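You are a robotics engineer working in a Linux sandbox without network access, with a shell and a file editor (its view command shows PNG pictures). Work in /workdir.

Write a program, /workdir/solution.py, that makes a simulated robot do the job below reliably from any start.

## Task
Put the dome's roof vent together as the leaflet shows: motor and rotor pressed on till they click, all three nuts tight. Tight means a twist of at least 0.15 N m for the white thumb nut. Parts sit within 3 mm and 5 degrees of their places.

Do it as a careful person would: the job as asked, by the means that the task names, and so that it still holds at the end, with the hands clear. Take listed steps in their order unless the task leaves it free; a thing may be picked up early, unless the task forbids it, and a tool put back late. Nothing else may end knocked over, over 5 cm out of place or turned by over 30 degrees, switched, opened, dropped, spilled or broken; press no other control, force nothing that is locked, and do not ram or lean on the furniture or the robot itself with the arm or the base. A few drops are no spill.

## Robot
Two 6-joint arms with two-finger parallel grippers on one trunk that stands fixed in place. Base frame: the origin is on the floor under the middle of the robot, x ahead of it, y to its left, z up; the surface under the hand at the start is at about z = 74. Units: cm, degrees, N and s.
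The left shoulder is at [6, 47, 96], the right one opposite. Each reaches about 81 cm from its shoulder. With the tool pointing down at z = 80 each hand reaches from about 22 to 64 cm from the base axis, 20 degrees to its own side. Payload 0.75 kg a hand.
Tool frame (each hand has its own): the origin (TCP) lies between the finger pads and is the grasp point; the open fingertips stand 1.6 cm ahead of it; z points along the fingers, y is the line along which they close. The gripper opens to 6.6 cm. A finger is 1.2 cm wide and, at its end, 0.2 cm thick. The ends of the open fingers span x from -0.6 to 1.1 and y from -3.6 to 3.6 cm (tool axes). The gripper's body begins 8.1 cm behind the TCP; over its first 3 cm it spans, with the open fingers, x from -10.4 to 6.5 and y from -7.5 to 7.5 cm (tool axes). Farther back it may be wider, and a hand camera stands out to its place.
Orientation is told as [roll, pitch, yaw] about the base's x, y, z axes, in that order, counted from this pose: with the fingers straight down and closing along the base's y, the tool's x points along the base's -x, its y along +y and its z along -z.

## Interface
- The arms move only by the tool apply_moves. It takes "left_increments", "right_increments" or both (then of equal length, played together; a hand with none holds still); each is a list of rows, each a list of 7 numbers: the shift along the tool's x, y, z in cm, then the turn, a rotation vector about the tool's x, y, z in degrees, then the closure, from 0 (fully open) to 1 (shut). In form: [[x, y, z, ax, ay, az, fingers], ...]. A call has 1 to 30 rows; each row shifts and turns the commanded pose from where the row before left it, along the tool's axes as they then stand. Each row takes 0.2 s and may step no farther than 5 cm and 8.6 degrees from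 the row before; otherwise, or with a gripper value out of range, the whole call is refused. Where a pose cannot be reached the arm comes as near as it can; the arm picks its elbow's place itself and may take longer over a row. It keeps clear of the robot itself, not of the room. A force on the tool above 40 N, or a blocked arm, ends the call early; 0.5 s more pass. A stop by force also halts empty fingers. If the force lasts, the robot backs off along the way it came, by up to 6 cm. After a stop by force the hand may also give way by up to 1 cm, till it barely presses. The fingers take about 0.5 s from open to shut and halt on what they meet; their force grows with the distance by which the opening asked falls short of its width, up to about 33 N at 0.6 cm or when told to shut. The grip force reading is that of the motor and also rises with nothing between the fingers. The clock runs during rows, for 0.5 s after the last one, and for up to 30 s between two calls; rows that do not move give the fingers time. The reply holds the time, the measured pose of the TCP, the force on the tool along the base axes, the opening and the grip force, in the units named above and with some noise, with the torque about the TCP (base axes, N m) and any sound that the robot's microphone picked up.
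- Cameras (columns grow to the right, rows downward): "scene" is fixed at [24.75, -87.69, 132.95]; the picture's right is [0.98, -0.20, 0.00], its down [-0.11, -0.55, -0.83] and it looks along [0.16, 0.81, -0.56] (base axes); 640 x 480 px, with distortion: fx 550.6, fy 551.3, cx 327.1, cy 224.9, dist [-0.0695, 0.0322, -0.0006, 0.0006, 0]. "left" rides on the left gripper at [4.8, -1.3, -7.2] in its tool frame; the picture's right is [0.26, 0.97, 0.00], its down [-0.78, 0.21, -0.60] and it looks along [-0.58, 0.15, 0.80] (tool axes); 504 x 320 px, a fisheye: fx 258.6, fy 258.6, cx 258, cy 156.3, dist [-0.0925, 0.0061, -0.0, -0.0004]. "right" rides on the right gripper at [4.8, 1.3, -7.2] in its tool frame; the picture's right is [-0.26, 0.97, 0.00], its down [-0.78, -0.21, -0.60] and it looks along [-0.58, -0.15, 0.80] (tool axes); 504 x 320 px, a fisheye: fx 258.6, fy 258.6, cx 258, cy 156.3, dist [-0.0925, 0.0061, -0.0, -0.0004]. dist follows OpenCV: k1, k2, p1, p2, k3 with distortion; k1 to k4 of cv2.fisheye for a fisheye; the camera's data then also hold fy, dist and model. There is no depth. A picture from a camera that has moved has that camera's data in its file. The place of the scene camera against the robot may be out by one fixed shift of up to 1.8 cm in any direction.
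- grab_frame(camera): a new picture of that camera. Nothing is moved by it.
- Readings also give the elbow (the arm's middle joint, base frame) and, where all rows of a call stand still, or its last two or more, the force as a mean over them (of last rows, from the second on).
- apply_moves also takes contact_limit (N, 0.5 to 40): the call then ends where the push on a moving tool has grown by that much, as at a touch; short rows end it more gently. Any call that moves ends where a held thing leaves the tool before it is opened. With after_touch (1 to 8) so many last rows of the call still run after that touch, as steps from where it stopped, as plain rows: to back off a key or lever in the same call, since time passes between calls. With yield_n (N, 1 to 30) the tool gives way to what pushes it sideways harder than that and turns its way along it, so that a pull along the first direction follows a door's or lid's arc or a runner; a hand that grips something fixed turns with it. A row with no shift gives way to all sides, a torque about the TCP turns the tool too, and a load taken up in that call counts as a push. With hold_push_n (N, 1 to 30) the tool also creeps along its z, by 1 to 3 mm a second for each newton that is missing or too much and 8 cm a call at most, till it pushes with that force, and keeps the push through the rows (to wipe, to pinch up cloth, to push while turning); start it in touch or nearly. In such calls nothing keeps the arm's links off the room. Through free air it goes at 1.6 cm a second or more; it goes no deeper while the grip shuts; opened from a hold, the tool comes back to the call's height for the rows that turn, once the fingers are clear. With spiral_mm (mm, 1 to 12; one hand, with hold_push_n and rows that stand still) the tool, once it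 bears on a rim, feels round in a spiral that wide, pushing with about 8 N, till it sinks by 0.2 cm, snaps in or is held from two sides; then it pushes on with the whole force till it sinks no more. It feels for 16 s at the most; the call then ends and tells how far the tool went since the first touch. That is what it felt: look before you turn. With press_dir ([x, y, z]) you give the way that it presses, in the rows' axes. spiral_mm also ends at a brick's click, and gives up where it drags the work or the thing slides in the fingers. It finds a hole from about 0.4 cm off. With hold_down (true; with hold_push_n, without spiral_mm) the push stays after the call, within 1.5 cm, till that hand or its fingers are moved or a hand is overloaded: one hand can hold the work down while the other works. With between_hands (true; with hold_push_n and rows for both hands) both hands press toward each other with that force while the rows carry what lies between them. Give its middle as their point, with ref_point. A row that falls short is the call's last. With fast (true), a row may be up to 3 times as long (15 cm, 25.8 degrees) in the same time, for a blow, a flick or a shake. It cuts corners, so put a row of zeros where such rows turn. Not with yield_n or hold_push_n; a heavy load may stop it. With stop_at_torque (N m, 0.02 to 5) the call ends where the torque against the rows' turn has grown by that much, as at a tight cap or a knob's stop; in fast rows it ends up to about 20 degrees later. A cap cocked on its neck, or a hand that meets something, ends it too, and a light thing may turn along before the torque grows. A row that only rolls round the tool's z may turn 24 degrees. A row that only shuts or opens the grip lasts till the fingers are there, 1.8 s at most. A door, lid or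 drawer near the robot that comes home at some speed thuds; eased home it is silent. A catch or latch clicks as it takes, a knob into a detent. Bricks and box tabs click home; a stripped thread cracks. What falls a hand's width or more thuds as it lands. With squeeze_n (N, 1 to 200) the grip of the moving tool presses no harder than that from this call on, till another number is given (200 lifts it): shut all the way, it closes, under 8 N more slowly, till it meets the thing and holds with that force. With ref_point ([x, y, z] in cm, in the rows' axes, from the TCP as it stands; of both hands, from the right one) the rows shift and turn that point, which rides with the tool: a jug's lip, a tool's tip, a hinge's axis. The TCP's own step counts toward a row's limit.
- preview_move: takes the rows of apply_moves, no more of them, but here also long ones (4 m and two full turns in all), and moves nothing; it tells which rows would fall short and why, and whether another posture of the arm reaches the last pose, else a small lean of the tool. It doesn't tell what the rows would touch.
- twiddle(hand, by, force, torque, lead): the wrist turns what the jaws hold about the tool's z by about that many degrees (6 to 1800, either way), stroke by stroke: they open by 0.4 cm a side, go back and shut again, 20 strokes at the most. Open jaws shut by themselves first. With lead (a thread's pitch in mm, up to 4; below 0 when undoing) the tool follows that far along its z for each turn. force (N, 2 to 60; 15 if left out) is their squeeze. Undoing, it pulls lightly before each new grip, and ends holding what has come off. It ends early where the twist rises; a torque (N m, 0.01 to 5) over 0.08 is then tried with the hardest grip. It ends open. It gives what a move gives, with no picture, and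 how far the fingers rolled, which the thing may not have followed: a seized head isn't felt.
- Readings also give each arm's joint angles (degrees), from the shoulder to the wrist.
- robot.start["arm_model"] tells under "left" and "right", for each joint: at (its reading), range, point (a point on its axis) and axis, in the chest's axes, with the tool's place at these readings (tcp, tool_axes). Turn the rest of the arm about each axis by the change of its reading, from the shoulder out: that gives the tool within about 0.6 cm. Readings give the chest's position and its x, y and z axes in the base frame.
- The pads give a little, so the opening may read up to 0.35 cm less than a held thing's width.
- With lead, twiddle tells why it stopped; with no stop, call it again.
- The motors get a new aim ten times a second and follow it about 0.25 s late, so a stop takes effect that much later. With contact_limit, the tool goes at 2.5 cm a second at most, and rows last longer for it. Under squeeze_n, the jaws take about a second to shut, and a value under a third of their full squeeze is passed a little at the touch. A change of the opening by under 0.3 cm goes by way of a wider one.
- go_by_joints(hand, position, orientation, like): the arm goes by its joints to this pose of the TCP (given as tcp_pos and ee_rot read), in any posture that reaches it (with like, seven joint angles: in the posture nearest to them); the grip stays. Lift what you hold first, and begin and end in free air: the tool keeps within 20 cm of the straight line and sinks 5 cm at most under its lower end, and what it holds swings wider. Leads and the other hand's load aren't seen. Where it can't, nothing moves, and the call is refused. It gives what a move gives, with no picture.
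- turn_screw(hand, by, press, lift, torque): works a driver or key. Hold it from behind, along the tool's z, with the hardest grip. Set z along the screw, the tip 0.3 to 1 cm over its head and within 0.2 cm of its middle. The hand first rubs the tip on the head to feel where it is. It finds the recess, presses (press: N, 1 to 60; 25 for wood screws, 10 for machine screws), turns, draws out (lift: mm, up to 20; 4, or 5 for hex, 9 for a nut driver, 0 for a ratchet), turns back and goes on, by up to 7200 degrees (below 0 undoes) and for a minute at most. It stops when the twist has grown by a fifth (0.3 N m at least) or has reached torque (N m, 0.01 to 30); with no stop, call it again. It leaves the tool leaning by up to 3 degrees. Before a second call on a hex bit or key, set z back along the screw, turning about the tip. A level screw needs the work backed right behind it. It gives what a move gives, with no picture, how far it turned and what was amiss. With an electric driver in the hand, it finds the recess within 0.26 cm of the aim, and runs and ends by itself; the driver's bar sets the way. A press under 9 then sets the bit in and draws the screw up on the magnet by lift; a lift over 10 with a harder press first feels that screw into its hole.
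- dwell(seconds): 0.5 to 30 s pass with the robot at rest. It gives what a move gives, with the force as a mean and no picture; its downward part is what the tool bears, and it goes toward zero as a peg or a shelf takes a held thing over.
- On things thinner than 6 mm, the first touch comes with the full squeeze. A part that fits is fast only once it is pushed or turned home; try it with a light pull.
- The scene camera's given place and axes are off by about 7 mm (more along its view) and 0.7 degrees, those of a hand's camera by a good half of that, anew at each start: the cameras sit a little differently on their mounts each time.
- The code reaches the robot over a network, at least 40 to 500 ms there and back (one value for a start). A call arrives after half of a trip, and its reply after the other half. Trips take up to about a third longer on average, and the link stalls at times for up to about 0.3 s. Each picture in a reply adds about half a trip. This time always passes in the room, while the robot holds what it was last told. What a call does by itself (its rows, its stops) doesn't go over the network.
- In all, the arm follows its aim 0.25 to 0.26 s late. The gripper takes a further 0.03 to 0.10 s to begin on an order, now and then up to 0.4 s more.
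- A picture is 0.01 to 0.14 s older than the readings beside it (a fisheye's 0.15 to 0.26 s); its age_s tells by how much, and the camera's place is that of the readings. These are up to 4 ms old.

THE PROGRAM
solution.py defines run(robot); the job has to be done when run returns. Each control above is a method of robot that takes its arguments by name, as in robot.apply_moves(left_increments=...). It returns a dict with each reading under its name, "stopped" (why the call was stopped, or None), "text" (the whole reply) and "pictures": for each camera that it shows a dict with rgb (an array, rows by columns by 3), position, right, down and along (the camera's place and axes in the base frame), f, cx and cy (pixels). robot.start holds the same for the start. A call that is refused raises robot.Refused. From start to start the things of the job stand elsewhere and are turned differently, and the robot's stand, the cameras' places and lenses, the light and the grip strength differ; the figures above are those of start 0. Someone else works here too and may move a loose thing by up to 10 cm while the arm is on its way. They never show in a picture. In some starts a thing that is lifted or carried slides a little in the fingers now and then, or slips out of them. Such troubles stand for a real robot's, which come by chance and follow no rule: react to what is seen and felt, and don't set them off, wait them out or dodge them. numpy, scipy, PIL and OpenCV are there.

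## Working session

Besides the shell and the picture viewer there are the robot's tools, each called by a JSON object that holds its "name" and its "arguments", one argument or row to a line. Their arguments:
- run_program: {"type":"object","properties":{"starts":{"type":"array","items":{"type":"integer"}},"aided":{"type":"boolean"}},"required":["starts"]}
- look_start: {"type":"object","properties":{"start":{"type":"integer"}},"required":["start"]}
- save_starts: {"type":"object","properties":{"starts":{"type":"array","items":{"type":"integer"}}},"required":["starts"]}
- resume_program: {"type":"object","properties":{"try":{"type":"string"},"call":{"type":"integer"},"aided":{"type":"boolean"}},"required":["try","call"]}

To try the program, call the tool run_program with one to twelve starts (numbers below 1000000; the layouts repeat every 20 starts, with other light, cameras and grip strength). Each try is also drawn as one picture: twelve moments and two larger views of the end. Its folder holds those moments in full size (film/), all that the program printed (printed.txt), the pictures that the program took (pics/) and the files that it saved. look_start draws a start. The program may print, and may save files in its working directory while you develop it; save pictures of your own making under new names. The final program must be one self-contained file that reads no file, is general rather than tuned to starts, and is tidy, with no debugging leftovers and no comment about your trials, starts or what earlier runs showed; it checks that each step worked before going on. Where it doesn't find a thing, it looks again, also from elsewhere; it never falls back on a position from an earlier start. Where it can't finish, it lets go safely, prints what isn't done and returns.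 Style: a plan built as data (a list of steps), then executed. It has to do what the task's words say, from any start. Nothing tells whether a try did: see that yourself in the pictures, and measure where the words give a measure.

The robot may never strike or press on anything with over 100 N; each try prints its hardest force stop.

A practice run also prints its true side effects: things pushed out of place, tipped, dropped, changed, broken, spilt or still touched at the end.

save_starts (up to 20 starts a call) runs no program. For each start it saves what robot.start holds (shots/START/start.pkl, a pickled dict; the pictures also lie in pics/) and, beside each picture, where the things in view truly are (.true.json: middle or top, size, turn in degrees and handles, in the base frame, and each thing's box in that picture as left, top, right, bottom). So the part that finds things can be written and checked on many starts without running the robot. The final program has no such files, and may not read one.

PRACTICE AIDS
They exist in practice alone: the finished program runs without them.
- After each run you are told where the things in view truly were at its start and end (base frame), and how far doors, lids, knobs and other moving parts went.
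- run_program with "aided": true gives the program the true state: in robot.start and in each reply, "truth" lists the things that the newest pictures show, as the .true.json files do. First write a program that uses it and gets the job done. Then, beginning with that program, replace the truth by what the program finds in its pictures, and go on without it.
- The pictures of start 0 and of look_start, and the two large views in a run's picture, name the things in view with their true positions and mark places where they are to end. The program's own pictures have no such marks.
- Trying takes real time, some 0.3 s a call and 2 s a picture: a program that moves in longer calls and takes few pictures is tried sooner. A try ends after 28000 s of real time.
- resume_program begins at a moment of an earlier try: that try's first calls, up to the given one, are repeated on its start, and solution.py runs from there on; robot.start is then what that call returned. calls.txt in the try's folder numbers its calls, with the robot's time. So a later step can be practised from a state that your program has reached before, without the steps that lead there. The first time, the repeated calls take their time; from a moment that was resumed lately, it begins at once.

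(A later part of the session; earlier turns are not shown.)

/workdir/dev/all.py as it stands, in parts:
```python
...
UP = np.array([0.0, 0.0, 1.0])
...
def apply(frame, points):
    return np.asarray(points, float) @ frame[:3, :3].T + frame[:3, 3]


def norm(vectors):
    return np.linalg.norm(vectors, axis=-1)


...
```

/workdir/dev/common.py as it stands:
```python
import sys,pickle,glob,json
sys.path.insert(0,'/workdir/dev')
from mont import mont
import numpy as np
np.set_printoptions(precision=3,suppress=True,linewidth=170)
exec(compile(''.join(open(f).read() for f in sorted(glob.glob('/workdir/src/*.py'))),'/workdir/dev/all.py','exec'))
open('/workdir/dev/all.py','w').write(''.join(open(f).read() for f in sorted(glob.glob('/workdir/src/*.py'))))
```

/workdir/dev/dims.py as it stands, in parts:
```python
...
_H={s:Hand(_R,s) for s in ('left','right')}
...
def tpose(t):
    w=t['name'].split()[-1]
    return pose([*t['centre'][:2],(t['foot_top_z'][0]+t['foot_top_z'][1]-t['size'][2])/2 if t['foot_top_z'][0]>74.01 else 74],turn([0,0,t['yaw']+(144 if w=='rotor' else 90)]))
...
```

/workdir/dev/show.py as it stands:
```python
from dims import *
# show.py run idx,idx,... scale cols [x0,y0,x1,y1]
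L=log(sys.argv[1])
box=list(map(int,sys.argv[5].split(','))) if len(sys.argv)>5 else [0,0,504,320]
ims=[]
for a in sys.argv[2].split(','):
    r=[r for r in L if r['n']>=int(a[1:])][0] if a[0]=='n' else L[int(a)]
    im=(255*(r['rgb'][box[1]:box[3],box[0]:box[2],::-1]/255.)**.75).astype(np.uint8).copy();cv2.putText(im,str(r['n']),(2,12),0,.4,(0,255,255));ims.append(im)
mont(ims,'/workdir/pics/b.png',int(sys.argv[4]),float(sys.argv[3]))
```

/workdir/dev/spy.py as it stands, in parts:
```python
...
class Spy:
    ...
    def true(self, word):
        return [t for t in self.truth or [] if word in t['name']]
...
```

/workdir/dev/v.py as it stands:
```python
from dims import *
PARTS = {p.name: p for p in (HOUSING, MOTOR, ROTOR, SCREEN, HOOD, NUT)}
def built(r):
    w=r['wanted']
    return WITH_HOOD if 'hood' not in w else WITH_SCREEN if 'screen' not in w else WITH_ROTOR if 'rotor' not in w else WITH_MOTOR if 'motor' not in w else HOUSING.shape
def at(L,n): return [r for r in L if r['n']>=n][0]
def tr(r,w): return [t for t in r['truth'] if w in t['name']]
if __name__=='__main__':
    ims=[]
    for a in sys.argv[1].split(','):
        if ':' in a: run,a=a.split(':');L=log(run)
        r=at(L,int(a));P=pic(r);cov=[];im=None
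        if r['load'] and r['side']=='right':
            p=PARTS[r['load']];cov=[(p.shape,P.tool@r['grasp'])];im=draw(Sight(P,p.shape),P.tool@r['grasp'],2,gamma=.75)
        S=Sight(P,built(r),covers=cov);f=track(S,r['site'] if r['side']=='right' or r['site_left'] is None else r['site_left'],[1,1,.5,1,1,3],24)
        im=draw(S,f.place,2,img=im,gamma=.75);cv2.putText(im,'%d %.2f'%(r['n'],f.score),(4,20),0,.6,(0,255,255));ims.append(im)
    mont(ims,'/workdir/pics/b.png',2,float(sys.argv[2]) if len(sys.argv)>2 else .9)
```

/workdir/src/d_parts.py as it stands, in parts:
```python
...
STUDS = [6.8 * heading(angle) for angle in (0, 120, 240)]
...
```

{"name": "run_program", "arguments": {
  "starts": [0,2],
  "aided": true
}}

```text
start 0: the program ran to its end; ended at 42 s after 24 calls; force stops 0; side effects: none; picture: runs/025_start0/film.png
truly, at the start (base frame, cm): vent housing middle [48.2, -14.2, 77.8], turned -90.0 degrees; insect screen middle [51.8, -35.2, 75.4], turned -86.0 degrees; solar hood middle [50.7, 5.8, 75.0], turned -90.0 degrees; fan motor middle [29.8, -17.8, 75.7], turned -105.0 degrees; fan rotor middle [36.7, -31.1, 75.0], turned -90.0 degrees; white thumb nut middle [29.5, 3.2, 74.8], turned -123.0 degrees; white thumb nut middle [28.7, -9.0, 74.8], turned -67.0 degrees; white thumb nut middle [34.9, -5.3, 74.8], turned -82.0 degrees; brass post middle [35.7, -59.2, 79.8], turned -90.0 degrees; brass post middle [40.7, -59.2, 79.8], turned -90.0 degrees; green mosaic pane middle [54.7, -52.9, 79.4], turned 0.0 degrees; yellow mosaic pane middle [54.7, -56.5, 79.4], turned 0.0 degrees; vent leaflet middle [72.0, -31.2, 87.3], turned -90.0 degrees; brass post middle [35.7, -64.2, 79.8], turned -90.0 degrees; brass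 post middle [40.7, -64.2, 79.8], turned -90.0 degrees; purple mosaic pane middle [54.7, -60.1, 79.4], turned 0.0 degrees
truly, at the end (base frame, cm): vent housing middle [48.2, -14.2, 77.8], turned -90.0 degrees; insect screen middle [51.8, -35.2, 75.4], turned -86.0 degrees; solar hood middle [50.7, 5.8, 75.0], turned -90.0 degrees; fan motor middle [34.3, -21.6, 75.7], turned -88.0 degrees; fan rotor middle [36.7, -31.1, 75.0], turned -90.0 degrees; white thumb nut middle [29.5, 3.2, 74.8], turned -123.0 degrees; white thumb nut middle [28.7, -9.0, 74.8], turned -67.0 degrees; white thumb nut middle [34.9, -5.3, 74.8], turned -82.0 degrees; brass post middle [35.7, -59.2, 79.8], turned -90.0 degrees; brass post middle [40.7, -59.2, 79.8], turned -90.0 degrees; brass post middle [35.7, -64.2, 79.8], turned -90.0 degrees; brass post middle [40.7, -64.2, 79.8], turned -90.0 degrees; green mosaic pane middle [54.7, -52.9, 79.4], turned 0.0 degrees; yellow mosaic pane middle [54.7, -56.5, 79.4], turned 0.0 degrees; post holder middle [38.2, -64.2, 74.9], turned -90.0 degrees; brass post middle [35.7, -69.2, 79.8], turned -90.0 degrees
truly, parts that move: dome door turns from 0 (shut) to 95 (open) degrees: 0 at the start, 0 to 0 on the way, 0 at the end
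press the motor into its cup till it clicks: the motor was no longer where it had been seen
press the motor into its cup till it clicks: the motor was no longer where it had been seen
Not done: press the motor into its cup till it clicks; press the rotor onto the shaft till it clicks; set the screen on its ledge; real 48 cpu 5

start 2: the program ran to its end; ended at 648 s after 515 calls; force stops 3, the hardest at 60 N; side effects: wv hood is still touched; wv nut is still touched; picture: runs/025_start2/film.png
truly, at the start (base frame, cm): vent housing middle [47.8, -12.7, 77.8], turned -93.0 degrees; insect screen middle [52.7, -32.2, 75.4], turned -90.0 degrees; solar hood middle [50.7, 5.8, 75.0], turned -90.0 degrees; fan motor middle [28.5, -20.3, 75.7], turned -94.0 degrees; fan rotor middle [39.4, -36.2, 75.0], turned -76.0 degrees; white thumb nut middle [35.6, 9.3, 74.8], turned -68.0 degrees; white thumb nut middle [30.3, 2.8, 74.8], turned -95.0 degrees; white thumb nut middle [31.7, -6.0, 74.8], turned -105.0 degrees; brass post middle [35.7, -59.2, 79.8], turned -90.0 degrees; brass post middle [40.7, -59.2, 79.8], turned -90.0 degrees; green mosaic pane middle [54.7, -52.9, 79.4], turned 0.0 degrees; vent leaflet middle [72.0, -31.2, 87.3], turned -90.0 degrees; yellow mosaic pane middle [54.7, -56.5, 79.4], turned 0.0 degrees
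truly, at the end (base frame, cm): vent housing middle [46.1, -33.6, 77.8], turned -93.0 degrees; insect screen middle [46.1, -33.5, 78.8], turned -91.0 degrees; solar hood middle [46.1, -33.6, 81.2], turned -94.0 degrees; fan rotor middle [46.1, -33.5, 78.3], turned -71.0 degrees; white thumb nut middle [52.9, -33.9, 81.5], turned 86.0 degrees; white thumb nut middle [43.0, -27.6, 81.5], turned 15.0 degrees; white thumb nut middle [42.5, -39.3, 81.5], turned 8.0 degrees; vent leaflet middle [72.0, -31.2, 87.3], turned -90.0 degrees; green mosaic pane middle [54.7, -52.9, 79.4], turned 0.0 degrees; yellow mosaic pane middle [54.7, -56.5, 79.4], turned 0.0 degrees; purple mosaic pane middle [54.7, -60.1, 79.4], turned 0.0 degrees; pane holder middle [54.7, -61.7, 74.9], turned -90.0 degrees; brass post middle [35.7, -59.2, 79.8], turned -90.0 degrees; post holder middle [38.2, -64.2, 74.9], turned -90.0 degrees; dome door middle [33.8, 69.4, 100.2], turned to 0.0 degrees (shut 0.0, open 95.0)
truly, parts that move: dome door turns from 0 (shut) to 95 (open) degrees: 0 at the start, 0 to 0 on the way, 0 at the end
set the screen on its ledge: the screen was no longer where it had been seen
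screw the third nut tight: the nut was not seen to sit well in the fingers
screw the third nut tight: the right hand was stopped (stopped in row 14 (right hand): the force on the tool passed its limit at 5Not done: screw the third nut tight; take the hands clear
take the hands clear: the right hand was stopped (stopped in row 5 (right hand): the force on the tool passed its limit at 60 N (ttake the hands clear: the right hand was stopped (stopped in row 5 (right hand): the force on the tool passed its limit at 49 N (t real 1222 cpu 17
```

```bash
cd /workdir; cat runs/025_start0/out.txt | cut -c1-200; sed -n '/== set the screen/,$p' runs/025_start2/out.txt | sed 's/TRUE//; s/  */ /g' | cut -c1-190
```

```text
[(True, array([ 4.57,  1.41, -7.65])), (True, array([ 4.63, -1.18, -7.16]))]
CHECK 0 0 t 0 real 0 lag [-0.2 -1.7 -0.4 -0.3 -0.4 -0.3  0.2  0.2  0.6  0.3  0.3  0.3]
== find the housing and the parts
   5 overlook True 0.87/372  TRUE [48.2, -14.2, 77.8] y-90 t0 b[-0.  -0.1  2.5 -0.9]
   7 notice  s[ 52.4 -35.5] r[ 36.4 -30.8] n[30.1  3.8] n[29.  -8.4]   
   9 notice  h[50.7  5.9] s[ 51.4 -35.6] r[ 35.8 -30.7] m[ 29.2 -17.3] n[28.4 -8.5] n[34.6 -4.8] n[29.5  3.8]   
CHECK 1 9 t 16.1 real 20 lag [-0.3 -1.4 -0.5 -0.1 -0.4 -0.4  0.1  0.5  0.5  0.5  0.3  0.2]
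== press the motor into its cup till it clicks
> 9 16.1 take right motor [ 29.25 -17.26  74.06] y-0.0 t[-0.  0.]
   11 take RAISED r0.54 r0.51 r0.79 r0.51 r0.61 r0.60  TRUE [34.3, -21.6, 75.7] y-88 t0 | [48.2, -14.2, 77.8] y-90 t0 
press the motor into its cup till it clicks: the motor was no longer where it had been seen
> 11 20.3 recover
> 11 20.3 let_go right 5
   16 overlook True 0.85/387  TRUE [48.2, -14.2, 77.8] y-90 t0 b[ 0.  -0.1  2.6 -1. ]
   18 notice  h[50.7  5.9] n[34.6 -4.8] s[ 52.2 -35.4] r[ 36.4 -30.7] m[ 34.4 -21. ] n[30.   3.9] n[28.9 -8.3]   
> 18 30.4 take right motor [ 34.36 -21.01  73.77] y-0.0 t[-0.  0.]
   20 take RAISED r0.60 r0.61 r0.56  TRUE [34.3, -21.6, 75.7] y-88 t0 | [48.2, -14.2, 77.8] y-90 t0 
press the motor into its cup till it clicks: the motor was no longer where it had been seen
Not done: press the motor into its cup till it clicks; press the rotor onto the shaft till it clicks; set the screen on its ledge; set the hood on the studs; screw the first nut tight; screw the secon
CHECK 8 20 t 34.5 real 42 lag [-0.2 -1.1 -0.7 -0.1 -0.2 -0.3  0.2  0.7  0.4  0.5  0.4  0.3]
== take the hands clear
> 20 34.5 recover
> 20 34.5 let_go right 5
== set the screen on its ledge
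> 64 68.1 take right screen [ 52.75 -35.03 73.35] y0.0 t[-0. 0.]
 66 take RAISED r0.52 [52.7, -32.2, 75.4] y-90 t0 | [47.9, -12.7, 77.8] y-93 t0 
set the screen on its ledge: the screen was no longer where it had been seen
> 66 71.7 recover
> 66 71.7 let_go right 5
 71 overlook True 0.82/287 [47.9, -12.7, 77.8] y-93 t0 b[-0. 0.2 -2.6 -2.2]
 73 notice h[52.5 3.7] n[37.7 8.1] s[ 53.7 -34.5] n[32.9 2.2] n[33.7 -6.8] 
> 73 81.2 take right screen [ 53.68 -34.53 73.06] y-0.0 t[0. 0.]
 82 take r0.66 r0.54 0.64/100 0.62/91 0.69/80 G [-0.01 5.61 3.61] [ 4.1 -6.4] [53.3, -31.8, 75.4] y-98 t0 | [47.9, -12.7, 77.8] y-93 t0 
> 83 93.9 insert [0. 0. 0.] 22.84 0.60
 84 gauge [ 0.02 -0.53 9.47] y14.5 t[0.3 0.2] 0.65/79 0.84/191 G [0.01 5.64 3.64] [ 4.2 -6.6] [48.0, -13.2, 85.6] y-89 t8 | [47.9, -12.7, 77.8] y-93 t0 
 86 gauge [0.08 0.03 5.24] y14.6 t[ 0.1 -0. ] 0.66/80 0.74/105 G [0.02 5.66 3.68] [ 4.1 -6.8] [48.1, -12.7, 81.5] y-89 t8 | [47.9, -12.7, 77.8] y-93 t0 
 89 gauge [-0.04 0.09 4.46] y14.4 t[0.4 0. ] 0.62/79 0.73/86 G [0.03 5.67 3.7 ] [ 4.2 -7. ] [48.0, -12.7, 80.8] y-89 t8 | [47.9, -12.7, 77.8] y-93 t0 
 91 gauge [0.07 0.18 3.63] y14.3 t[ 0.1 -0.3] 0.87/36 0.77/80 G [0. 5.71 3.53] [ 4.3 -7.5] [48.1, -12.6, 79.9] y-90 t7 | [47.9, -12.7, 77.8] y-93 t0 
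> 95 103.6 let_go right 5
 100 sits [0.03 0.04 3.46] y-0.0 t[0.2 0. ] 0.84/182 [47.9, -12.7, 78.8] y-89 t0 | [47.9, -12.7, 77.8] y-93 t0 
CHECK 4 100 t 108.4 real 168 lag [-0.1 -2.1 -0.1 -0.5 -0.7 -0.1 0.2 0.1 1. 0.2 -0. 0.4]
== set the hood on the studs
> 100 108.4 take right hood [52.54 3.66 74.03] y-3.8 t[-0. -0.]
 113 take r0.93 0.93/209 0.90/182 0.91/175 G [1.21 0.02 2.27] [-32.7 -1.3] [50.5, 5.9, 75.0] y-90 t0 | [47.9, -12.7, 77.8] y-93 t0 
> 114 124.2 stand_by
> 115 127.8 insert [0. 0. 0.] 62.93 0.60
 117 gauge [-0.21 -0.31 9.01] y-4.5 t[-2.4 1.9] 0.85/174 0.73/255 0.60/193 0.67/191 G [ 1.18 -0. 2.38] [-32.5 -0.1] [47.6, -12.9, 84.0] y-98 t3 | [47.9, -12.7, 77.8] y-93 t0 
 120 gauge [-0.12 -0.17 8.65] y0.0 t[-0.6 -0. ] 0.87/174 0.70/256 0.65/185 0.65/185 G [ 1.18 -0. 2.38] [-32.5 -0.1] [47.7, -12.7, 83.7] y-93 t0 | [47.9, -12.7, 77.8] y-93 t0 
 126 gauge [-0.17 0.1 7.96] y-0.2 t[ 0.6 -0.5] 0.85/176 0.69/256 0.71/144 0.71/144 G [ 1.19 -0. 2.38] [-32.5 -0.1] [47.7, -12.5, 82.9] y-93 t1 | [47.9, -12.7, 77.8] y-93 t0 
 131 gauge [-0.05 0.02 7.96] y0.1 t[ 0. -0.1] 0.86/176 0.70/257 0.72/144 0.72/144 G [ 1.19 -0. 2.38] [-32.5 -0.1] [47.8, -12.6, 82.9] y-93 t0 | [47.9, -12.7, 77.8] y-93 t0 
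 134 gauge [-0.17 -0.01 6.73] y-0.5 t[ 0.3 -0.1] 0.87/176 0.64/263 0.72/117 0.72/117 G [ 1.19 -0.01 2.39] [-32.5 -0.1] [47.8, -12.7, 81.7] y-93 t0 | [47.9, -12.7, 77.8] y-93 t0 
> 137 141.9 let_go right 5
> 140 145.3 stand_by
 141 sits [-0.07 -0.06 6.29] y0.1 t[-0.1 0.1] 0.76/266 0.72/101 0.72/101 [47.7, -12.7, 81.2] y-93 t0 | [47.7, -12.7, 77.8] y-93 t0 
CHECK 5 141 t 145.3 real 231 lag [-0.1 -2.1 -0.3 -0.2 -0.5 -0.2 0.2 0.4 0.7 0.4 0.2 0.3]
== screw the first nut tight
> 141 145.3 start_nut 2
> 141 145.3 take right nut [33.66 -6.76 74.06] y-0.0 t[-0. -0.]
 150 take r0.87 r0.87 0.90/77 0.86/77 0.89/52 G [ 0.33 -0. 1.98] [ 0.8 -0.1] [31.7, -5.9, 74.9] y-105 t0 | [47.7, -12.7, 77.8] y-93 t0 
> 152 161.1 insert [-3.4 -5.89 0. ] 201.11 0.28
 153 gauge [-3.52 -5.57 9.81] y150.3 t[2. 1.] 0.67/52 0.87/154 G [ 0.32 -0. 1.98] [ 1.1 -0.1] [43.9, -18.1, 84.6] y41 t1 | [47.7, -12.7, 77.8] y-93 t0 
 155 gauge [-3.32 -6.1 8.73] y152.4 t[1.5 0.6] 0.68/53 0.89/139 G [0.35 0.01 1.94] [ 1.5 -0.1] [44.1, -18.7, 83.4] y42 t0 | [47.7, -12.7, 77.8] y-93 t0 
 162 gauge [-3.43 -6.19 7.79] y152.5 t[1.7 1.1] 0.69/53 0.87/134 G [0.32 0. 1.96] [ 1.7 -0.2] [43.9, -18.7, 82.6] y42 t0 | [47.7, -12.7, 77.8] y-93 t0 
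 166 gauge [-3.43 -6.07 7.94] y152.2 t[2. 1.3] 0.68/53 0.88/135 G [0.33 0. 1.94] [ 1.9 -0.1] [43.9, -18.6, 82.7] y41 t0 | [47.7, -12.7, 77.8] y-93 t0 
 171 gauge [-3.36 -5.94 7.25] y151.8 t[1.7 1.1] 0.72/52 0.88/135 G [ 0.45 -0.01 1.99] [ 1.8 -0.1] [44.1, -18.5, 82.1] y48 t0 | [47.8, -12.8, 77.8] y-93 t0 
 173 stroke False G [ 0.45 -0.01 1.99] [ 1.8 -0.1] [44.1, -18.5, 82.0] y78 t0 | [47.8, -12.8, 77.8] y-93 t0 
 177 see_nut True 0.90/144 0.58/77 [44.1, -18.5, 82.0] y78 t0 | [47.8, -12.8, 77.8] y-93 t0 
 181 stroke False G [0.1 0. 2.27] [0.2 0.2] [44.1, -18.7, 81.9] y122 t0 | [47.9, -13.0, 77.8] y-93 t0 
 185 see_nut True 0.89/146 0.65/77 [44.1, -18.7, 81.9] y122 t0 | [47.9, -13.0, 77.8] y-93 t0 
 189 stroke False G [0.31 0. 2.28] [ 0.1 -0.3] [44.1, -18.7, 81.8] y166 t0 | [47.9, -13.1, 77.8] y-94 t0 
 193 see_nut True 0.88/143 0.61/77 [44.1, -18.7, 81.8] y166 t0 | [47.9, -13.1, 77.8] y-94 t0 
 197 stroke False G [0.22 0. 2.17] [-0.1 0.1] [44.0, -18.9, 81.7] y-147 t0 | [48.1, -13.4, 77.8] y-97 t0 
 201 see_nut True 0.88/134 0.63/78 [44.0, -18.9, 81.7] y-148 t0 | [48.1, -13.4, 77.8] y-97 t0 
 205 stroke False G [0.17 0. 2.35] [ 0.4 -0.1] [43.9, -18.9, 81.6] y-103 t0 | [48.1, -13.5, 77.8] y-99 t0 
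 209 see_nut True 0.87/136 0.60/77 [43.9, -18.9, 81.6] y-103 t0 | [48.1, -13.5, 77.8] y-99 t0 
 215 stroke False G [0.3 0. 2.27] [-0.5 -0.2] [43.9, -18.9, 81.6] y-58 t0 | [48.2, -13.6, 77.8] y-99 t0 
 219 see_nut True 0.86/135 0.64/78 [43.9, -18.9, 81.6] y-59 t0 | [48.2, -13.6, 77.8] y-99 t0 
 ! 227 272.7 apply_moves {'stopped': 'stopped in row 10 (right hand): the torque grew by the amount asked; the commanded pose is now the measured one'}
 243 stroke False G [0.15 0. 2.17] [-0.7 -0.9] [43.9, -18.8, 81.5] y3 t0 | [48.2, -13.5, 77.8] y-99 t0 
 247 see_nut True 0.87/132 0.62/78 [43.9, -18.8, 81.5] y3 t0 | [48.2, -13.5, 77.8] y-99 t0 
 ! 252 298.3 apply_moves {'stopped': 'stopped in row 3 (right hand): the torque grew by the amount asked; the commanded pose is now the measured one'}
 258 stroke True G [0.25 0. 2.23] [ 0.1 -0. ] [43.9, -18.8, 81.5] y2 t0 | [48.2, -13.5, 77.8] y-99 t0 
 259 gauge [-3.32 -6.01 6.67] y-0.2 t[1.2 2.6] 0.69/51 0.87/130 G [0.3 0.04 2.12] [ 3.6 -1.7] [43.9, -18.8, 81.5] y2 t0 | [48.2, -13.5, 77.8] y-99 t0 
> 259 304.0 let_go right 5
CHECK 6 263 t 309.7 real 589 lag [-0.1 -1.9 -0.4 -0.1 -0.4 0.1 0.2 0.5 0.7 0.3 0.2 0.7]
== screw the second nut tight
> 263 309.7 start_nut 1
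> 263 309.7 take right nut [32.87 2.18 73.99] y0.0 t[-0. 0.]
 276 take r0.85 r0.94 r0.85 0.89/78 0.86/78 0.86/52 G [ 0.07 -0.02 2.23] [1.3 0.2] [30.2, 2.8, 74.9] y-94 t0 | [48.2, -13.5, 77.8] y-99 t0 
> 278 326.8 insert [-3.4 5.89 0. ] 208.02 0.28
 279 gauge [-2.94 5.98 10.63] y158.7 t[1.7 0.6] 0.66/52 0.86/169 G [ 0.06 -0.02 2.24] [1.4 0.2] [46.4, -7.1, 85.5] y52 t1 | [48.2, -13.5, 77.8] y-99 t0 
 281 gauge [-3.51 5.65 8.5 ] y160.5 t[1.9 1.3] 0.57/52 0.89/151 G [ 0.06 -0.02 2.25] [1.4 0.2] [45.8, -7.4, 83.3] y52 t1 | [48.2, -13.5, 77.8] y-99 t0 
 286 gauge [-3.44 5.63 7.75] y160.2 t[1.4 1. ] 0.50/53 0.88/139 G [ 0.03 -0.02 2.29] [1.4 0.2] [45.8, -7.4, 82.6] y52 t0 | [48.2, -13.5, 77.8] y-99 t0 
 291 gauge [-3.39 5.62 7.69] y160.4 t[1.3 0.9] 0.50/52 0.88/137 G [ 0.04 -0.02 2.28] [1.4 0.2] [45.9, -7.4, 82.6] y52 t0 | [48.2, -13.5, 77.8] y-99 t0 
 297 gauge [-3.54 5.84 7.16] y160.0 t[1.3 0.7] 0.45/52 0.87/128 G [ 0.04 -0.03 2.29] [1.3 0.1] [45.9, -7.2, 82.1] y52 t0 | [48.3, -13.6, 77.8] y-99 t0 
 299 stroke False G [ 0.04 -0.03 2.29] [1.3 0.1] [45.9, -7.2, 82.0] y85 t0 | [48.3, -13.6, 77.8] y-99 t0 
 303 see_nut True 0.86/136 0.54/78 [45.9, -7.2, 82.0] y84 t0 | [48.3, -13.6, 77.8] y-99 t0 
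 309 stroke False G [0.38 0. 2.26] [-0.5 -0. ] [45.9, -7.2, 81.9] y130 t0 | [48.3, -13.6, 77.8] y-99 t0 
 313 see_nut True 0.88/133 0.59/77 [45.9, -7.2, 81.9] y130 t0 | [48.3, -13.5, 77.8] y-100 t0 
 317 stroke False G [0.16 0. 2.31] [ 0.2 -1. ] [46.0, -7.1, 81.8] y175 t0 | [48.3, -13.5, 77.8] y-100 t0 
 321 see_nut True 0.87/130 0.56/78 [46.0, -7.1, 81.8] y175 t0 | [48.3, -13.5, 77.8] y-100 t0 
 325 stroke False G [0.28 0. 2.14] [-0.3 0. ] [46.0, -7.1, 81.7] y-140 t0 | [48.3, -13.5, 77.8] y-100 t0 
 329 see_nut True 0.88/136 0.52/78 [46.0, -7.1, 81.7] y-140 t0 | [48.3, -13.5, 77.8] y-100 t0 
 334 stroke False G [0.26 0. 2.09] [-0.4 -0.2] [46.0, -7.2, 81.6] y-94 t0 | [48.3, -13.6, 77.8] y-100 t0 
 338 see_nut True 0.87/130 0.55/78 [46.0, -7.2, 81.6] y-95 t0 | [48.3, -13.6, 77.8] y-100 t0 
 343 stroke False G [0.33 0. 2.1 ] [-0.1 0.1] [46.0, -7.2, 81.6] y-49 t0 | [48.3, -13.6, 77.8] y-100 t0 
 347 see_nut True 0.88/128 0.49/77 [46.0, -7.2, 81.6] y-49 t0 | [48.3, -13.6, 77.8] y-100 t0 
 355 stroke False G [0.18 0. 2.12] [ 0.4 -0.6] [46.1, -7.1, 81.5] y7 t0 | [48.3, -13.6, 77.8] y-101 t0 
 359 see_nut True 0.88/122 0.53/77 [46.1, -7.1, 81.5] y7 t0 | [48.3, -13.6, 77.8] y-101 t0 
 ! 363 451.1 apply_moves {'stopped': 'stopped in row 3 (right hand): the torque grew by the amount asked; the commanded pose is now the measured one'}
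 371 stroke True G [0.34 0. 2.1 ] [-0.1 0.2] [46.2, -7.2, 81.5] y6 t0 | [48.3, -13.6, 77.8] y-101 t0 
 372 gauge [-3.53 5.87 6.49] y-3.2 t[-0.3 -0.8] 0.50/50 0.90/111 G [ 0.18 -0.04 1.98] [-0.1 0.1] [46.2, -7.2, 81.5] y6 t0 | [48.3, -13.6, 77.8] y-101 t0 
> 372 458.7 let_go right 5
CHECK 7 376 t 464.8 real 887 lag [-0.3 -1.9 -0.5 -0. -0.6 0.3 0. 0.8 0.7 0.2 0.2 0.8]
== screw the third nut tight
> 376 464.8 start_nut 0
> 376 464.8 take left nut [37.66 8.1 74.06] y0.0 t[-0. 0.]
 385 take r0.89 r0.51 r0.52 r0.58 0.87/77 0.83/77 0.85/50 [35.6, 9.3, 74.8] y-68 t0 | [48.3, -13.6, 77.8] y-101 t0 
> 385 476.0 put_down left
> 392 483.6 let_go left 5
> 395 487.0 take right nut [33.24 1.82 73.99] y-8.9 t[-0. 0.]
 408 take r0.93 r0.93 0.89/78 0.87/78 0.89/54 G [ 0.15 -0.01 2.2 ] [1.2 0.2] [33.4, 2.5, 74.9] y-81 t0 | [48.3, -13.6, 77.8] y-101 t0 
> 410 508.5 insert [6.8 0. 0. ] 196.63 0.28
 411 gauge [ 6.39 -0.33 10.45] y150.2 t[2. 0.2] 0.65/54 0.81/172 G [ 0.15 -0.01 2.19] [1.3 0.2] [54.5, -15.3, 85.3] y54 t0 | [48.3, -13.6, 77.8] y-101 t0 
 418 gauge [ 6.83 -0.21 8.6 ] y151.5 t[1.4 0.7] 0.74/56 0.82/163 G [ 0.14 -0.01 2.21] [1.4 0.1] [55.0, -15.2, 83.5] y54 t0 | [48.3, -13.6, 77.8] y-101 t0 
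 425 gauge [ 6.59 -0.4 7.71] y151.4 t[2. 1.] 0.75/54 0.79/163 G [ 0.15 -0.01 2.18] [1.5 0.3] [54.6, -15.5, 82.4] y54 t1 | [48.3, -13.6, 77.8] y-101 t0 
 427 gauge [ 6.69 -0.32 7.63] y151.4 t[1.9 0.7] 0.73/54 0.78/161 G [ 0.15 -0.02 2.18] [1.5 0.4] [54.9, -15.3, 82.5] y54 t0 | [48.3, -13.6, 77.8] y-101 t0 
 430 gauge [6.77 0.04 7.19] y151.8 t[1.9 0.4] 0.74/52 0.80/154 G [ 0.17 -0.02 2.17] [1.4 0.5] [55.1, -15.2, 82.1] y44 t0 | [48.4, -13.8, 77.8] y-102 t0 
 432 stroke False G [ 0.17 -0.02 2.17] [1.4 0.5] [55.1, -15.2, 82.0] y74 t0 | [48.4, -13.8, 77.8] y-102 t0 
 436 see_nut True 0.82/198 0.59/77 [55.1, -15.2, 82.0] y74 t0 | [48.4, -13.8, 77.8] y-102 t0 
 440 stroke False G [0.2 0. 2.35] [ 0.2 -0. ] [55.1, -15.3, 81.9] y119 t0 | [48.5, -13.8, 77.8] y-103 t0 
 444 see_nut True 0.80/190 0.61/77 [55.2, -15.3, 81.9] y119 t0 | [48.5, -13.9, 77.8] y-103 t0 
 449 stroke False G [0.35 0. 2.05] [-0.1 -0.3] [55.2, -15.4, 81.8] y163 t0 | [48.6, -13.9, 77.8] y-103 t0 
 453 see_nut True 0.78/189 0.57/78 [55.2, -15.5, 81.8] y163 t0 | [48.6, -13.9, 77.8] y-103 t0 
 459 stroke False G [0.2 0. 2.13] [-0.1 0.5] [55.2, -15.7, 81.7] y-165 t0 | [48.6, -14.0, 77.8] y-104 t0 
 463 see_nut True 0.82/183 0.58/77 [55.4, -15.7, 81.7] y-164 t0 | [48.8, -14.1, 77.8] y-104 t0 
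 466 stroke False G [0.23 0. 2.23] [-0. 0.2] [55.4, -15.8, 81.6] y-133 t0 | [48.8, -14.1, 77.8] y-104 t0 
 470 see_nut True 0.80/185 0.59/77 [55.5, -15.7, 81.6] y-133 t0 | [48.9, -14.0, 77.8] y-104 t0 
 476 stroke False G [0.29 0. 1.92] [-0.7 -0.3] [55.5, -15.7, 81.5] y-106 t0 | [48.9, -14.1, 77.8] y-104 t0 
 480 see_nut True 0.81/188 0.62/77 [55.7, -15.7, 81.5] y-107 t0 | [49.1, -14.1, 77.8] y-104 t0 
 ! 486 615.5 apply_moves {'stopped': 'stopped in row 15 (right hand): the torque grew by the amount asked; the commanded pose is now the measured one'}
 ! 500 628.8 apply_moves {'stopped': 'stopped in row 3 (right hand): the torque grew by the amount asked; the commanded pose is now the measured one'}
 508 stroke True G [0.2 0. 2.23] [-0.5 -0.6] [55.8, -15.8, 81.5] y21 t0 | [49.2, -14.0, 77.8] y-105 t0 
 509 gauge RAISED 0.49/50 G [0.2 0. 2.23] [-0.5 -0.6] [55.8, -15.8, 81.5] y21 t0 | [49.2, -14.0, 77.8] y-105 t0 
screw the third nut tight: the nut was not seen to sit well in the fingers
> 509 636.1 recover
> 510 637.9 put_down right
 ! 511 641.7 apply_moves {'stopped': 'stopped in row 14 (right hand): the force on the tool passed its limit at 50 N (the readings are from after the stop); the commanded pose is now the mea
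screw the third nut tight: the right hand was stopped (stopped in row 14 (right hand): the force on the tool passed its limit at 50 N (the readings are from after the stop); the commanded po
Not done: screw the third nut tight; take the hands clear
CHECK 8 511 t 641.7 real 1198 lag [-0.2 -2.6 0.5 -0.5 -1.1 0.6 0.2 0.2 1.9 0. -0.4 1.1]
== take the hands clear
> 511 641.7 recover
> 512 643.1 put_down right
 ! 513 645.0 apply_moves {'stopped': 'stopped in row 5 (right hand): the force on the tool passed its limit at 60 N (the readings are from after the stop); the commanded pose is now the meas
take the hands clear: the right hand was stopped (stopped in row 5 (right hand): the force on the tool passed its limit at 60 N (the readings are from after the stop); the commanded pose is 
> 513 645.0 recover
> 514 646.4 put_down right
 ! 515 648.3 apply_moves {'stopped': 'stopped in row 5 (right hand): the force on the tool passed its limit at 49 N (the readings are from after the stop); the commanded pose is now the meas
take the hands clear: the right hand was stopped (stopped in row 5 (right hand): the force on the tool passed its limit at 49 N (the readings are from after the stop); the commanded pose is 
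```

```bash
cd /workdir; awk '($1>=222 && $1<=258) || ($1>=350 && $1<=371)' runs/025_start2/moves.txt | grep -v regrip | sed -E 's/oint=\[[^]]*\]//; s/\{.*/STOP/; s/fasten\///; s/stroke\///' | awk '{$2="";print}' | cut -c1-150; cd dev; cat > t15.py <<'E'
from v import *
import dims
h=dims._H['right'];print(h.arm.shoulder,h.arm.points, [norm(a) for a in np.diff(h.arm.points,axis=0)])
out=[]
for n in range(20):
    T=json.load(open('/workdir/shots/%d/pics/000_scene.true.json'%n))['things'];t=[t for t in T if 'housing' in t['name']][0];p=tpose(t)
    out.append((round(float(norm(apply(p,STUDS[0]+9.3*UP)+20*UP-h.arm.shoulder)),1),t['yaw']))
print(sorted(out))
E
python3 t15.py; python3 show.py 025_start0 n11,n20 1.5 2; cp ../pics/b.png ../pics/c.png;  python3 show.py 025_start2 n297,n347,n372,n509,n291,n259 3 3 170,40,370,200
```

```text
222  bear/move r ents=2 [43.73, -19.31, 82.78] [-2.7, -2.6, -160.8] F [-4.7, -4.4, 12.8] T [0.05, -0.18, -0.01] w 2.35 26.9
223  roll r ents=5 rque=0.25 [43.9, -19.01, 82.75] [2.9, -2.3, 93.7] F [-4.5, -3.0, 6.4] T [0.19, -0.3, 0.01] w 2.35 26.6
224  bear/move r ents=4 [43.93, -19.0, 82.72] [2.9, -2.4, 93.6] F [-3.7, -4.6, 18.7] T [-0.27, 0.19, -0.02] w 2.35 27.2
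225  roll r ents=30 rque=0.15 [44.21, -19.17, 82.47] [2.6, 2.4, 4.3] F [-4.9, -4.9, 12.6] T [0.03, -0.17, 0.04] w 2.24 26.8
226  roll r ents=30 rque=0.15 [44.01, -19.48, 82.34] [-2.8, 2.3, -85.2] F [-6.5, -7.2, 14.3] T [0.17, -0.13, 0.18] w 2.24 26.4
227  roll r ents=12 rque=0.15 [43.87, -19.45, 82.34] [-3.4, 0.7, -111.0] F [-3.1, -2.7, 2.3] T [0.13, -0.25, -0.1] w 2.24 26.7 STOP
228  wring/bear/move r ents=4 [43.89, -19.45, 82.33] [-3.2, 1.0, -110.8] F [-4.2, -4.4, 21.4] T [-0.19, 0.28, -0.07] w 2.24 26.5
229  wring/roll r ents=1 [43.89, -19.46, 82.33] [-3.1, 1.3, -110.9] F [-0.9, -1.9, 20.3] T [-0.37, 0.16, 0.12] w 2.24 26.8
230  wring/roll r ents=1 [43.89, -19.46, 82.33] [-3.1, 1.3, -110.9] F [-2.0, -1.7, 18.5] T [-0.18, 0.13, 0.23] w 2.24 27.0
231  wring/roll r ents=1 [43.89, -19.46, 82.33] [-3.1, 1.3, -111.1] F [-1.3, -1.8, 17.9] T [-0.16, 0.2, 0.3] w 2.24 26.9
232  wring/roll r ents=1 [43.89, -19.46, 82.33] [-3.1, 1.3, -111.6] F [-1.7, -1.9, 18.2] T [-0.2, 0.21, 0.38] w 2.24 27.1
233  wring r onds=0.5 [43.88, -19.46, 82.33] [-3.1, 1.3, -112.0] F [-1.8, -0.2, 17.6] T [-0.22, 0.17, 0.3] w 2.24 26.9
234  wring/roll r ents=1 [43.88, -19.46, 82.33] [-3.1, 1.3, -112.5] F [-3.7, -4.2, 17.4] T [-0.12, 0.1, 0.36] w 2.24 26.9
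235  wring r onds=0.5 [43.88, -19.45, 82.33] [-3.0, 1.2, -112.9] F [-3.4, -2.6, 17.5] T [-0.1, 0.11, 0.27] w 2.24 26.7
236  wring/roll r ents=1 [43.88, -19.46, 82.32] [-3.0, 1.2, -113.2] F [-1.6, -1.0, 18.2] T [-0.17, 0.18, 0.38] w 2.24 26.8
237  wring r onds=0.5 [43.88, -19.45, 82.32] [-3.0, 1.2, -113.6] F [-1.0, -1.4, 18.9] T [-0.2, 0.2, 0.29] w 2.24 26.8
238  wring/roll r ents=1 [43.88, -19.45, 82.32] [-3.0, 1.2, -113.9] F [-2.0, -1.5, 17.3] T [-0.18, 0.21, 0.29] w 2.24 27.3
239  wring/roll r ents=1 [43.88, -19.45, 82.32] [-3.0, 1.2, -114.3] F [-2.0, -1.7, 18.9] T [-0.21, 0.23, 0.37] w 2.24 27.2
240  wring r onds=0.5 [43.87, -19.45, 82.32] [-3.0, 1.2, -114.7] F [-1.7, -2.2, 19.1] T [-0.22, 0.22, 0.3] w 2.24 27.0
241  wring/roll r ents=1 [43.87, -19.45, 82.32] [-3.0, 1.2, -115.1] F [-1.0, -1.5, 18.1] T [-0.16, 0.2, 0.35] w 2.24 26.2
242  wring/roll r ents=1 [43.87, -19.45, 82.32] [-3.0, 1.2, -115.7] F [-1.0, -1.5, 19.0] T [-0.21, 0.14, 0.41] w 2.24 26.9
243  wring r onds=0.5 [43.87, -19.45, 82.32] [-3.0, 1.2, -116.2] F [-2.2, -2.1, 18.2] T [-0.23, 0.14, 0.26] w 2.24 26.9
251  bear/move r ents=4 [43.58, -19.38, 82.78] [-1.9, -1.7, -160.7] F [-1.5, -2.6, 19.6] T [-0.19, 0.2, 0.09] w 2.24 27.3
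252  roll r ents=30 rque=0.15 [43.6, -19.36, 82.76] [-1.8, -1.6, -161.7] F [1.3, 1.5, 2.3] T [0.08, -0.04, -0.17] w 2.24 27.3 STOP
253  wring/bear/move r ents=4 [43.62, -19.37, 82.73] [-1.9, -1.0, -161.4] F [-0.6, -1.3, 18.1] T [-0.16, 0.21, 0.07] w 2.24 26.8
254  wring/roll r ents=1 [43.62, -19.36, 82.74] [-1.9, -1.0, -161.4] F [-5.9, -5.5, 16.7] T [-0.04, 0.0, 0.09] w 2.24 27.3
255  wring/roll r ents=1 [43.62, -19.37, 82.73] [-1.9, -1.0, -161.5] F [-1.2, -1.1, 18.2] T [-0.13, 0.18, 0.32] w 2.24 27.1
256  wring/roll r ents=1 [43.62, -19.36, 82.73] [-1.9, -1.0, -161.9] F [-1.6, -0.4, 17.8] T [-0.22, 0.15, 0.34] w 2.24 26.7
257  wring/roll r ents=1 [43.62, -19.36, 82.73] [-1.9, -1.0, -162.1] F [-5.9, -4.0, 15.7] T [-0.06, -0.2, 0.36] w 2.24 26.7
258  wring r onds=0.5 [43.62, -19.36, 82.73] [-1.9, -1.0, -162.5] F [-1.6, -1.9, 15.2] T [-0.19, 0.15, 0.36] w 2.24 27.2
350  bear/move r ents=2 [45.96, -7.86, 82.82] [-2.5, -1.8, -152.2] F [3.5, 2.2, 15.5] T [-0.21, 0.12, -0.02] w 2.35 27.1
351  roll r ents=5 rque=0.25 [46.06, -7.52, 82.77] [2.2, -2.2, 101.7] F [-3.8, -3.2, 9.1] T [-0.11, 0.05, 0.05] w 2.35 26.8
352  bear/move r ents=4 [46.06, -7.49, 82.54] [2.0, -2.5, 101.4] F [3.3, 3.6, 16.7] T [-0.29, 0.18, 0.0] w 2.24 26.2
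353  roll r ents=30 rque=0.15 [46.38, -7.67, 82.47] [2.5, 1.5, 13.3] F [5.7, 3.8, 16.0] T [-0.25, 0.24, 0.06] w 2.24 26.8
354  roll r ents=30 rque=0.15 [46.24, -7.96, 82.37] [-1.7, 2.3, -75.7] F [-0.2, -1.2, 15.9] T [0.0, 0.0, 0.15] w 2.24 28.0
355  roll r ents=12 rque=0.15 [46.09, -7.94, 82.35] [-2.8, 0.8, -110.5] F [3.1, 2.5, 17.5] T [-0.19, 0.19, 0.3] w 2.24 26.8
362  bear/move r ents=4 [45.93, -7.93, 82.73] [-1.8, -2.4, -152.5] F [0.1, -1.7, 20.1] T [-0.25, 0.09, -0.1] w 2.24 26.9
363  roll r ents=30 rque=0.15 [45.97, -7.86, 82.64] [-1.8, -2.2, -155.8] F [-2.0, -1.5, -1.3] T [0.11, -0.2, -0.16] w 2.24 26.8 STOP
364  wring/bear/move r ents=4 [46.0, -7.85, 82.63] [-1.9, -2.0, -155.6] F [-0.1, 0.1, 17.1] T [-0.28, 0.14, 0.08] w 2.24 26.6
365  wring/roll r ents=1 [46.02, -7.84, 82.59] [-2.0, -1.9, -155.8] F [0.6, 1.5, 18.5] T [-0.26, 0.1, 0.16] w 2.24 27.8
366  wring/roll r ents=1 [46.04, -7.83, 82.54] [-2.0, -1.8, -156.3] F [1.5, 1.7, 16.2] T [-0.23, 0.11, 0.18] w 2.24 26.8
367  wring/roll r ents=1 [46.04, -7.82, 82.54] [-2.0, -1.8, -156.5] F [-6.0, -6.4, 12.6] T [0.05, -0.12, 0.29] w 2.24 26.5
368  wring/roll r ents=1 [46.04, -7.82, 82.54] [-2.0, -1.8, -157.0] F [-4.5, -5.9, 10.8] T [-0.05, 0.01, 0.41] w 2.24 27.6
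369  wring r onds=0.5 [46.04, -7.82, 82.54] [-1.9, -1.8, -157.2] F [-4.9, -5.2, 10.6] T [0.02, -0.04, 0.26] w 2.24 26.7
370  wring/roll r ents=1 [46.05, -7.83, 82.51] [-1.9, -1.8, -157.7] F [2.6, 1.9, 13.7] T [-0.19, 0.15, 0.38] w 2.24 26.2
371  wring r onds=0.5 [46.05, -7.83, 82.51] [-1.9, -1.8, -157.9] F [1.5, 1.6, 14.8] T [-0.2, 0.13, 0.32] w 2.24 27.4
[  5.99 -46.98  96.  ] [[  5.99 -46.98  91.19]
 [  5.99 -46.98  96.  ]
 [ 10.75 -44.56 126.12]
 [ 28.56 -35.51 125.13]
 [ 37.47 -30.99 124.63]
 [ 37.35 -31.06 114.16]] [np.float64(4.810000000000002), np.float64(30.589677997651435), np.float64(20.00196740323311), np.float64(10.00342441366955), np.float64(10.470921640428791)]
[(59.4, -90.0), (59.4, -90.0), (59.4, -90.0), (59.4, -90.0), (59.4, -90.0), (59.4, -90.0), (59.4, -90.0), (59.4, -90.0), (59.4, -90.0), (59.4, -90.0), (59.4, -90.0), (59.4, -90.0), (59.5, -90.0), (59.6, -91.0), (59.7, -93.0), (59.7, -69.0), (59.9, -88.0), (60.1, -86.0), (60.4, -81.0), (60.8, -90.0)]
```

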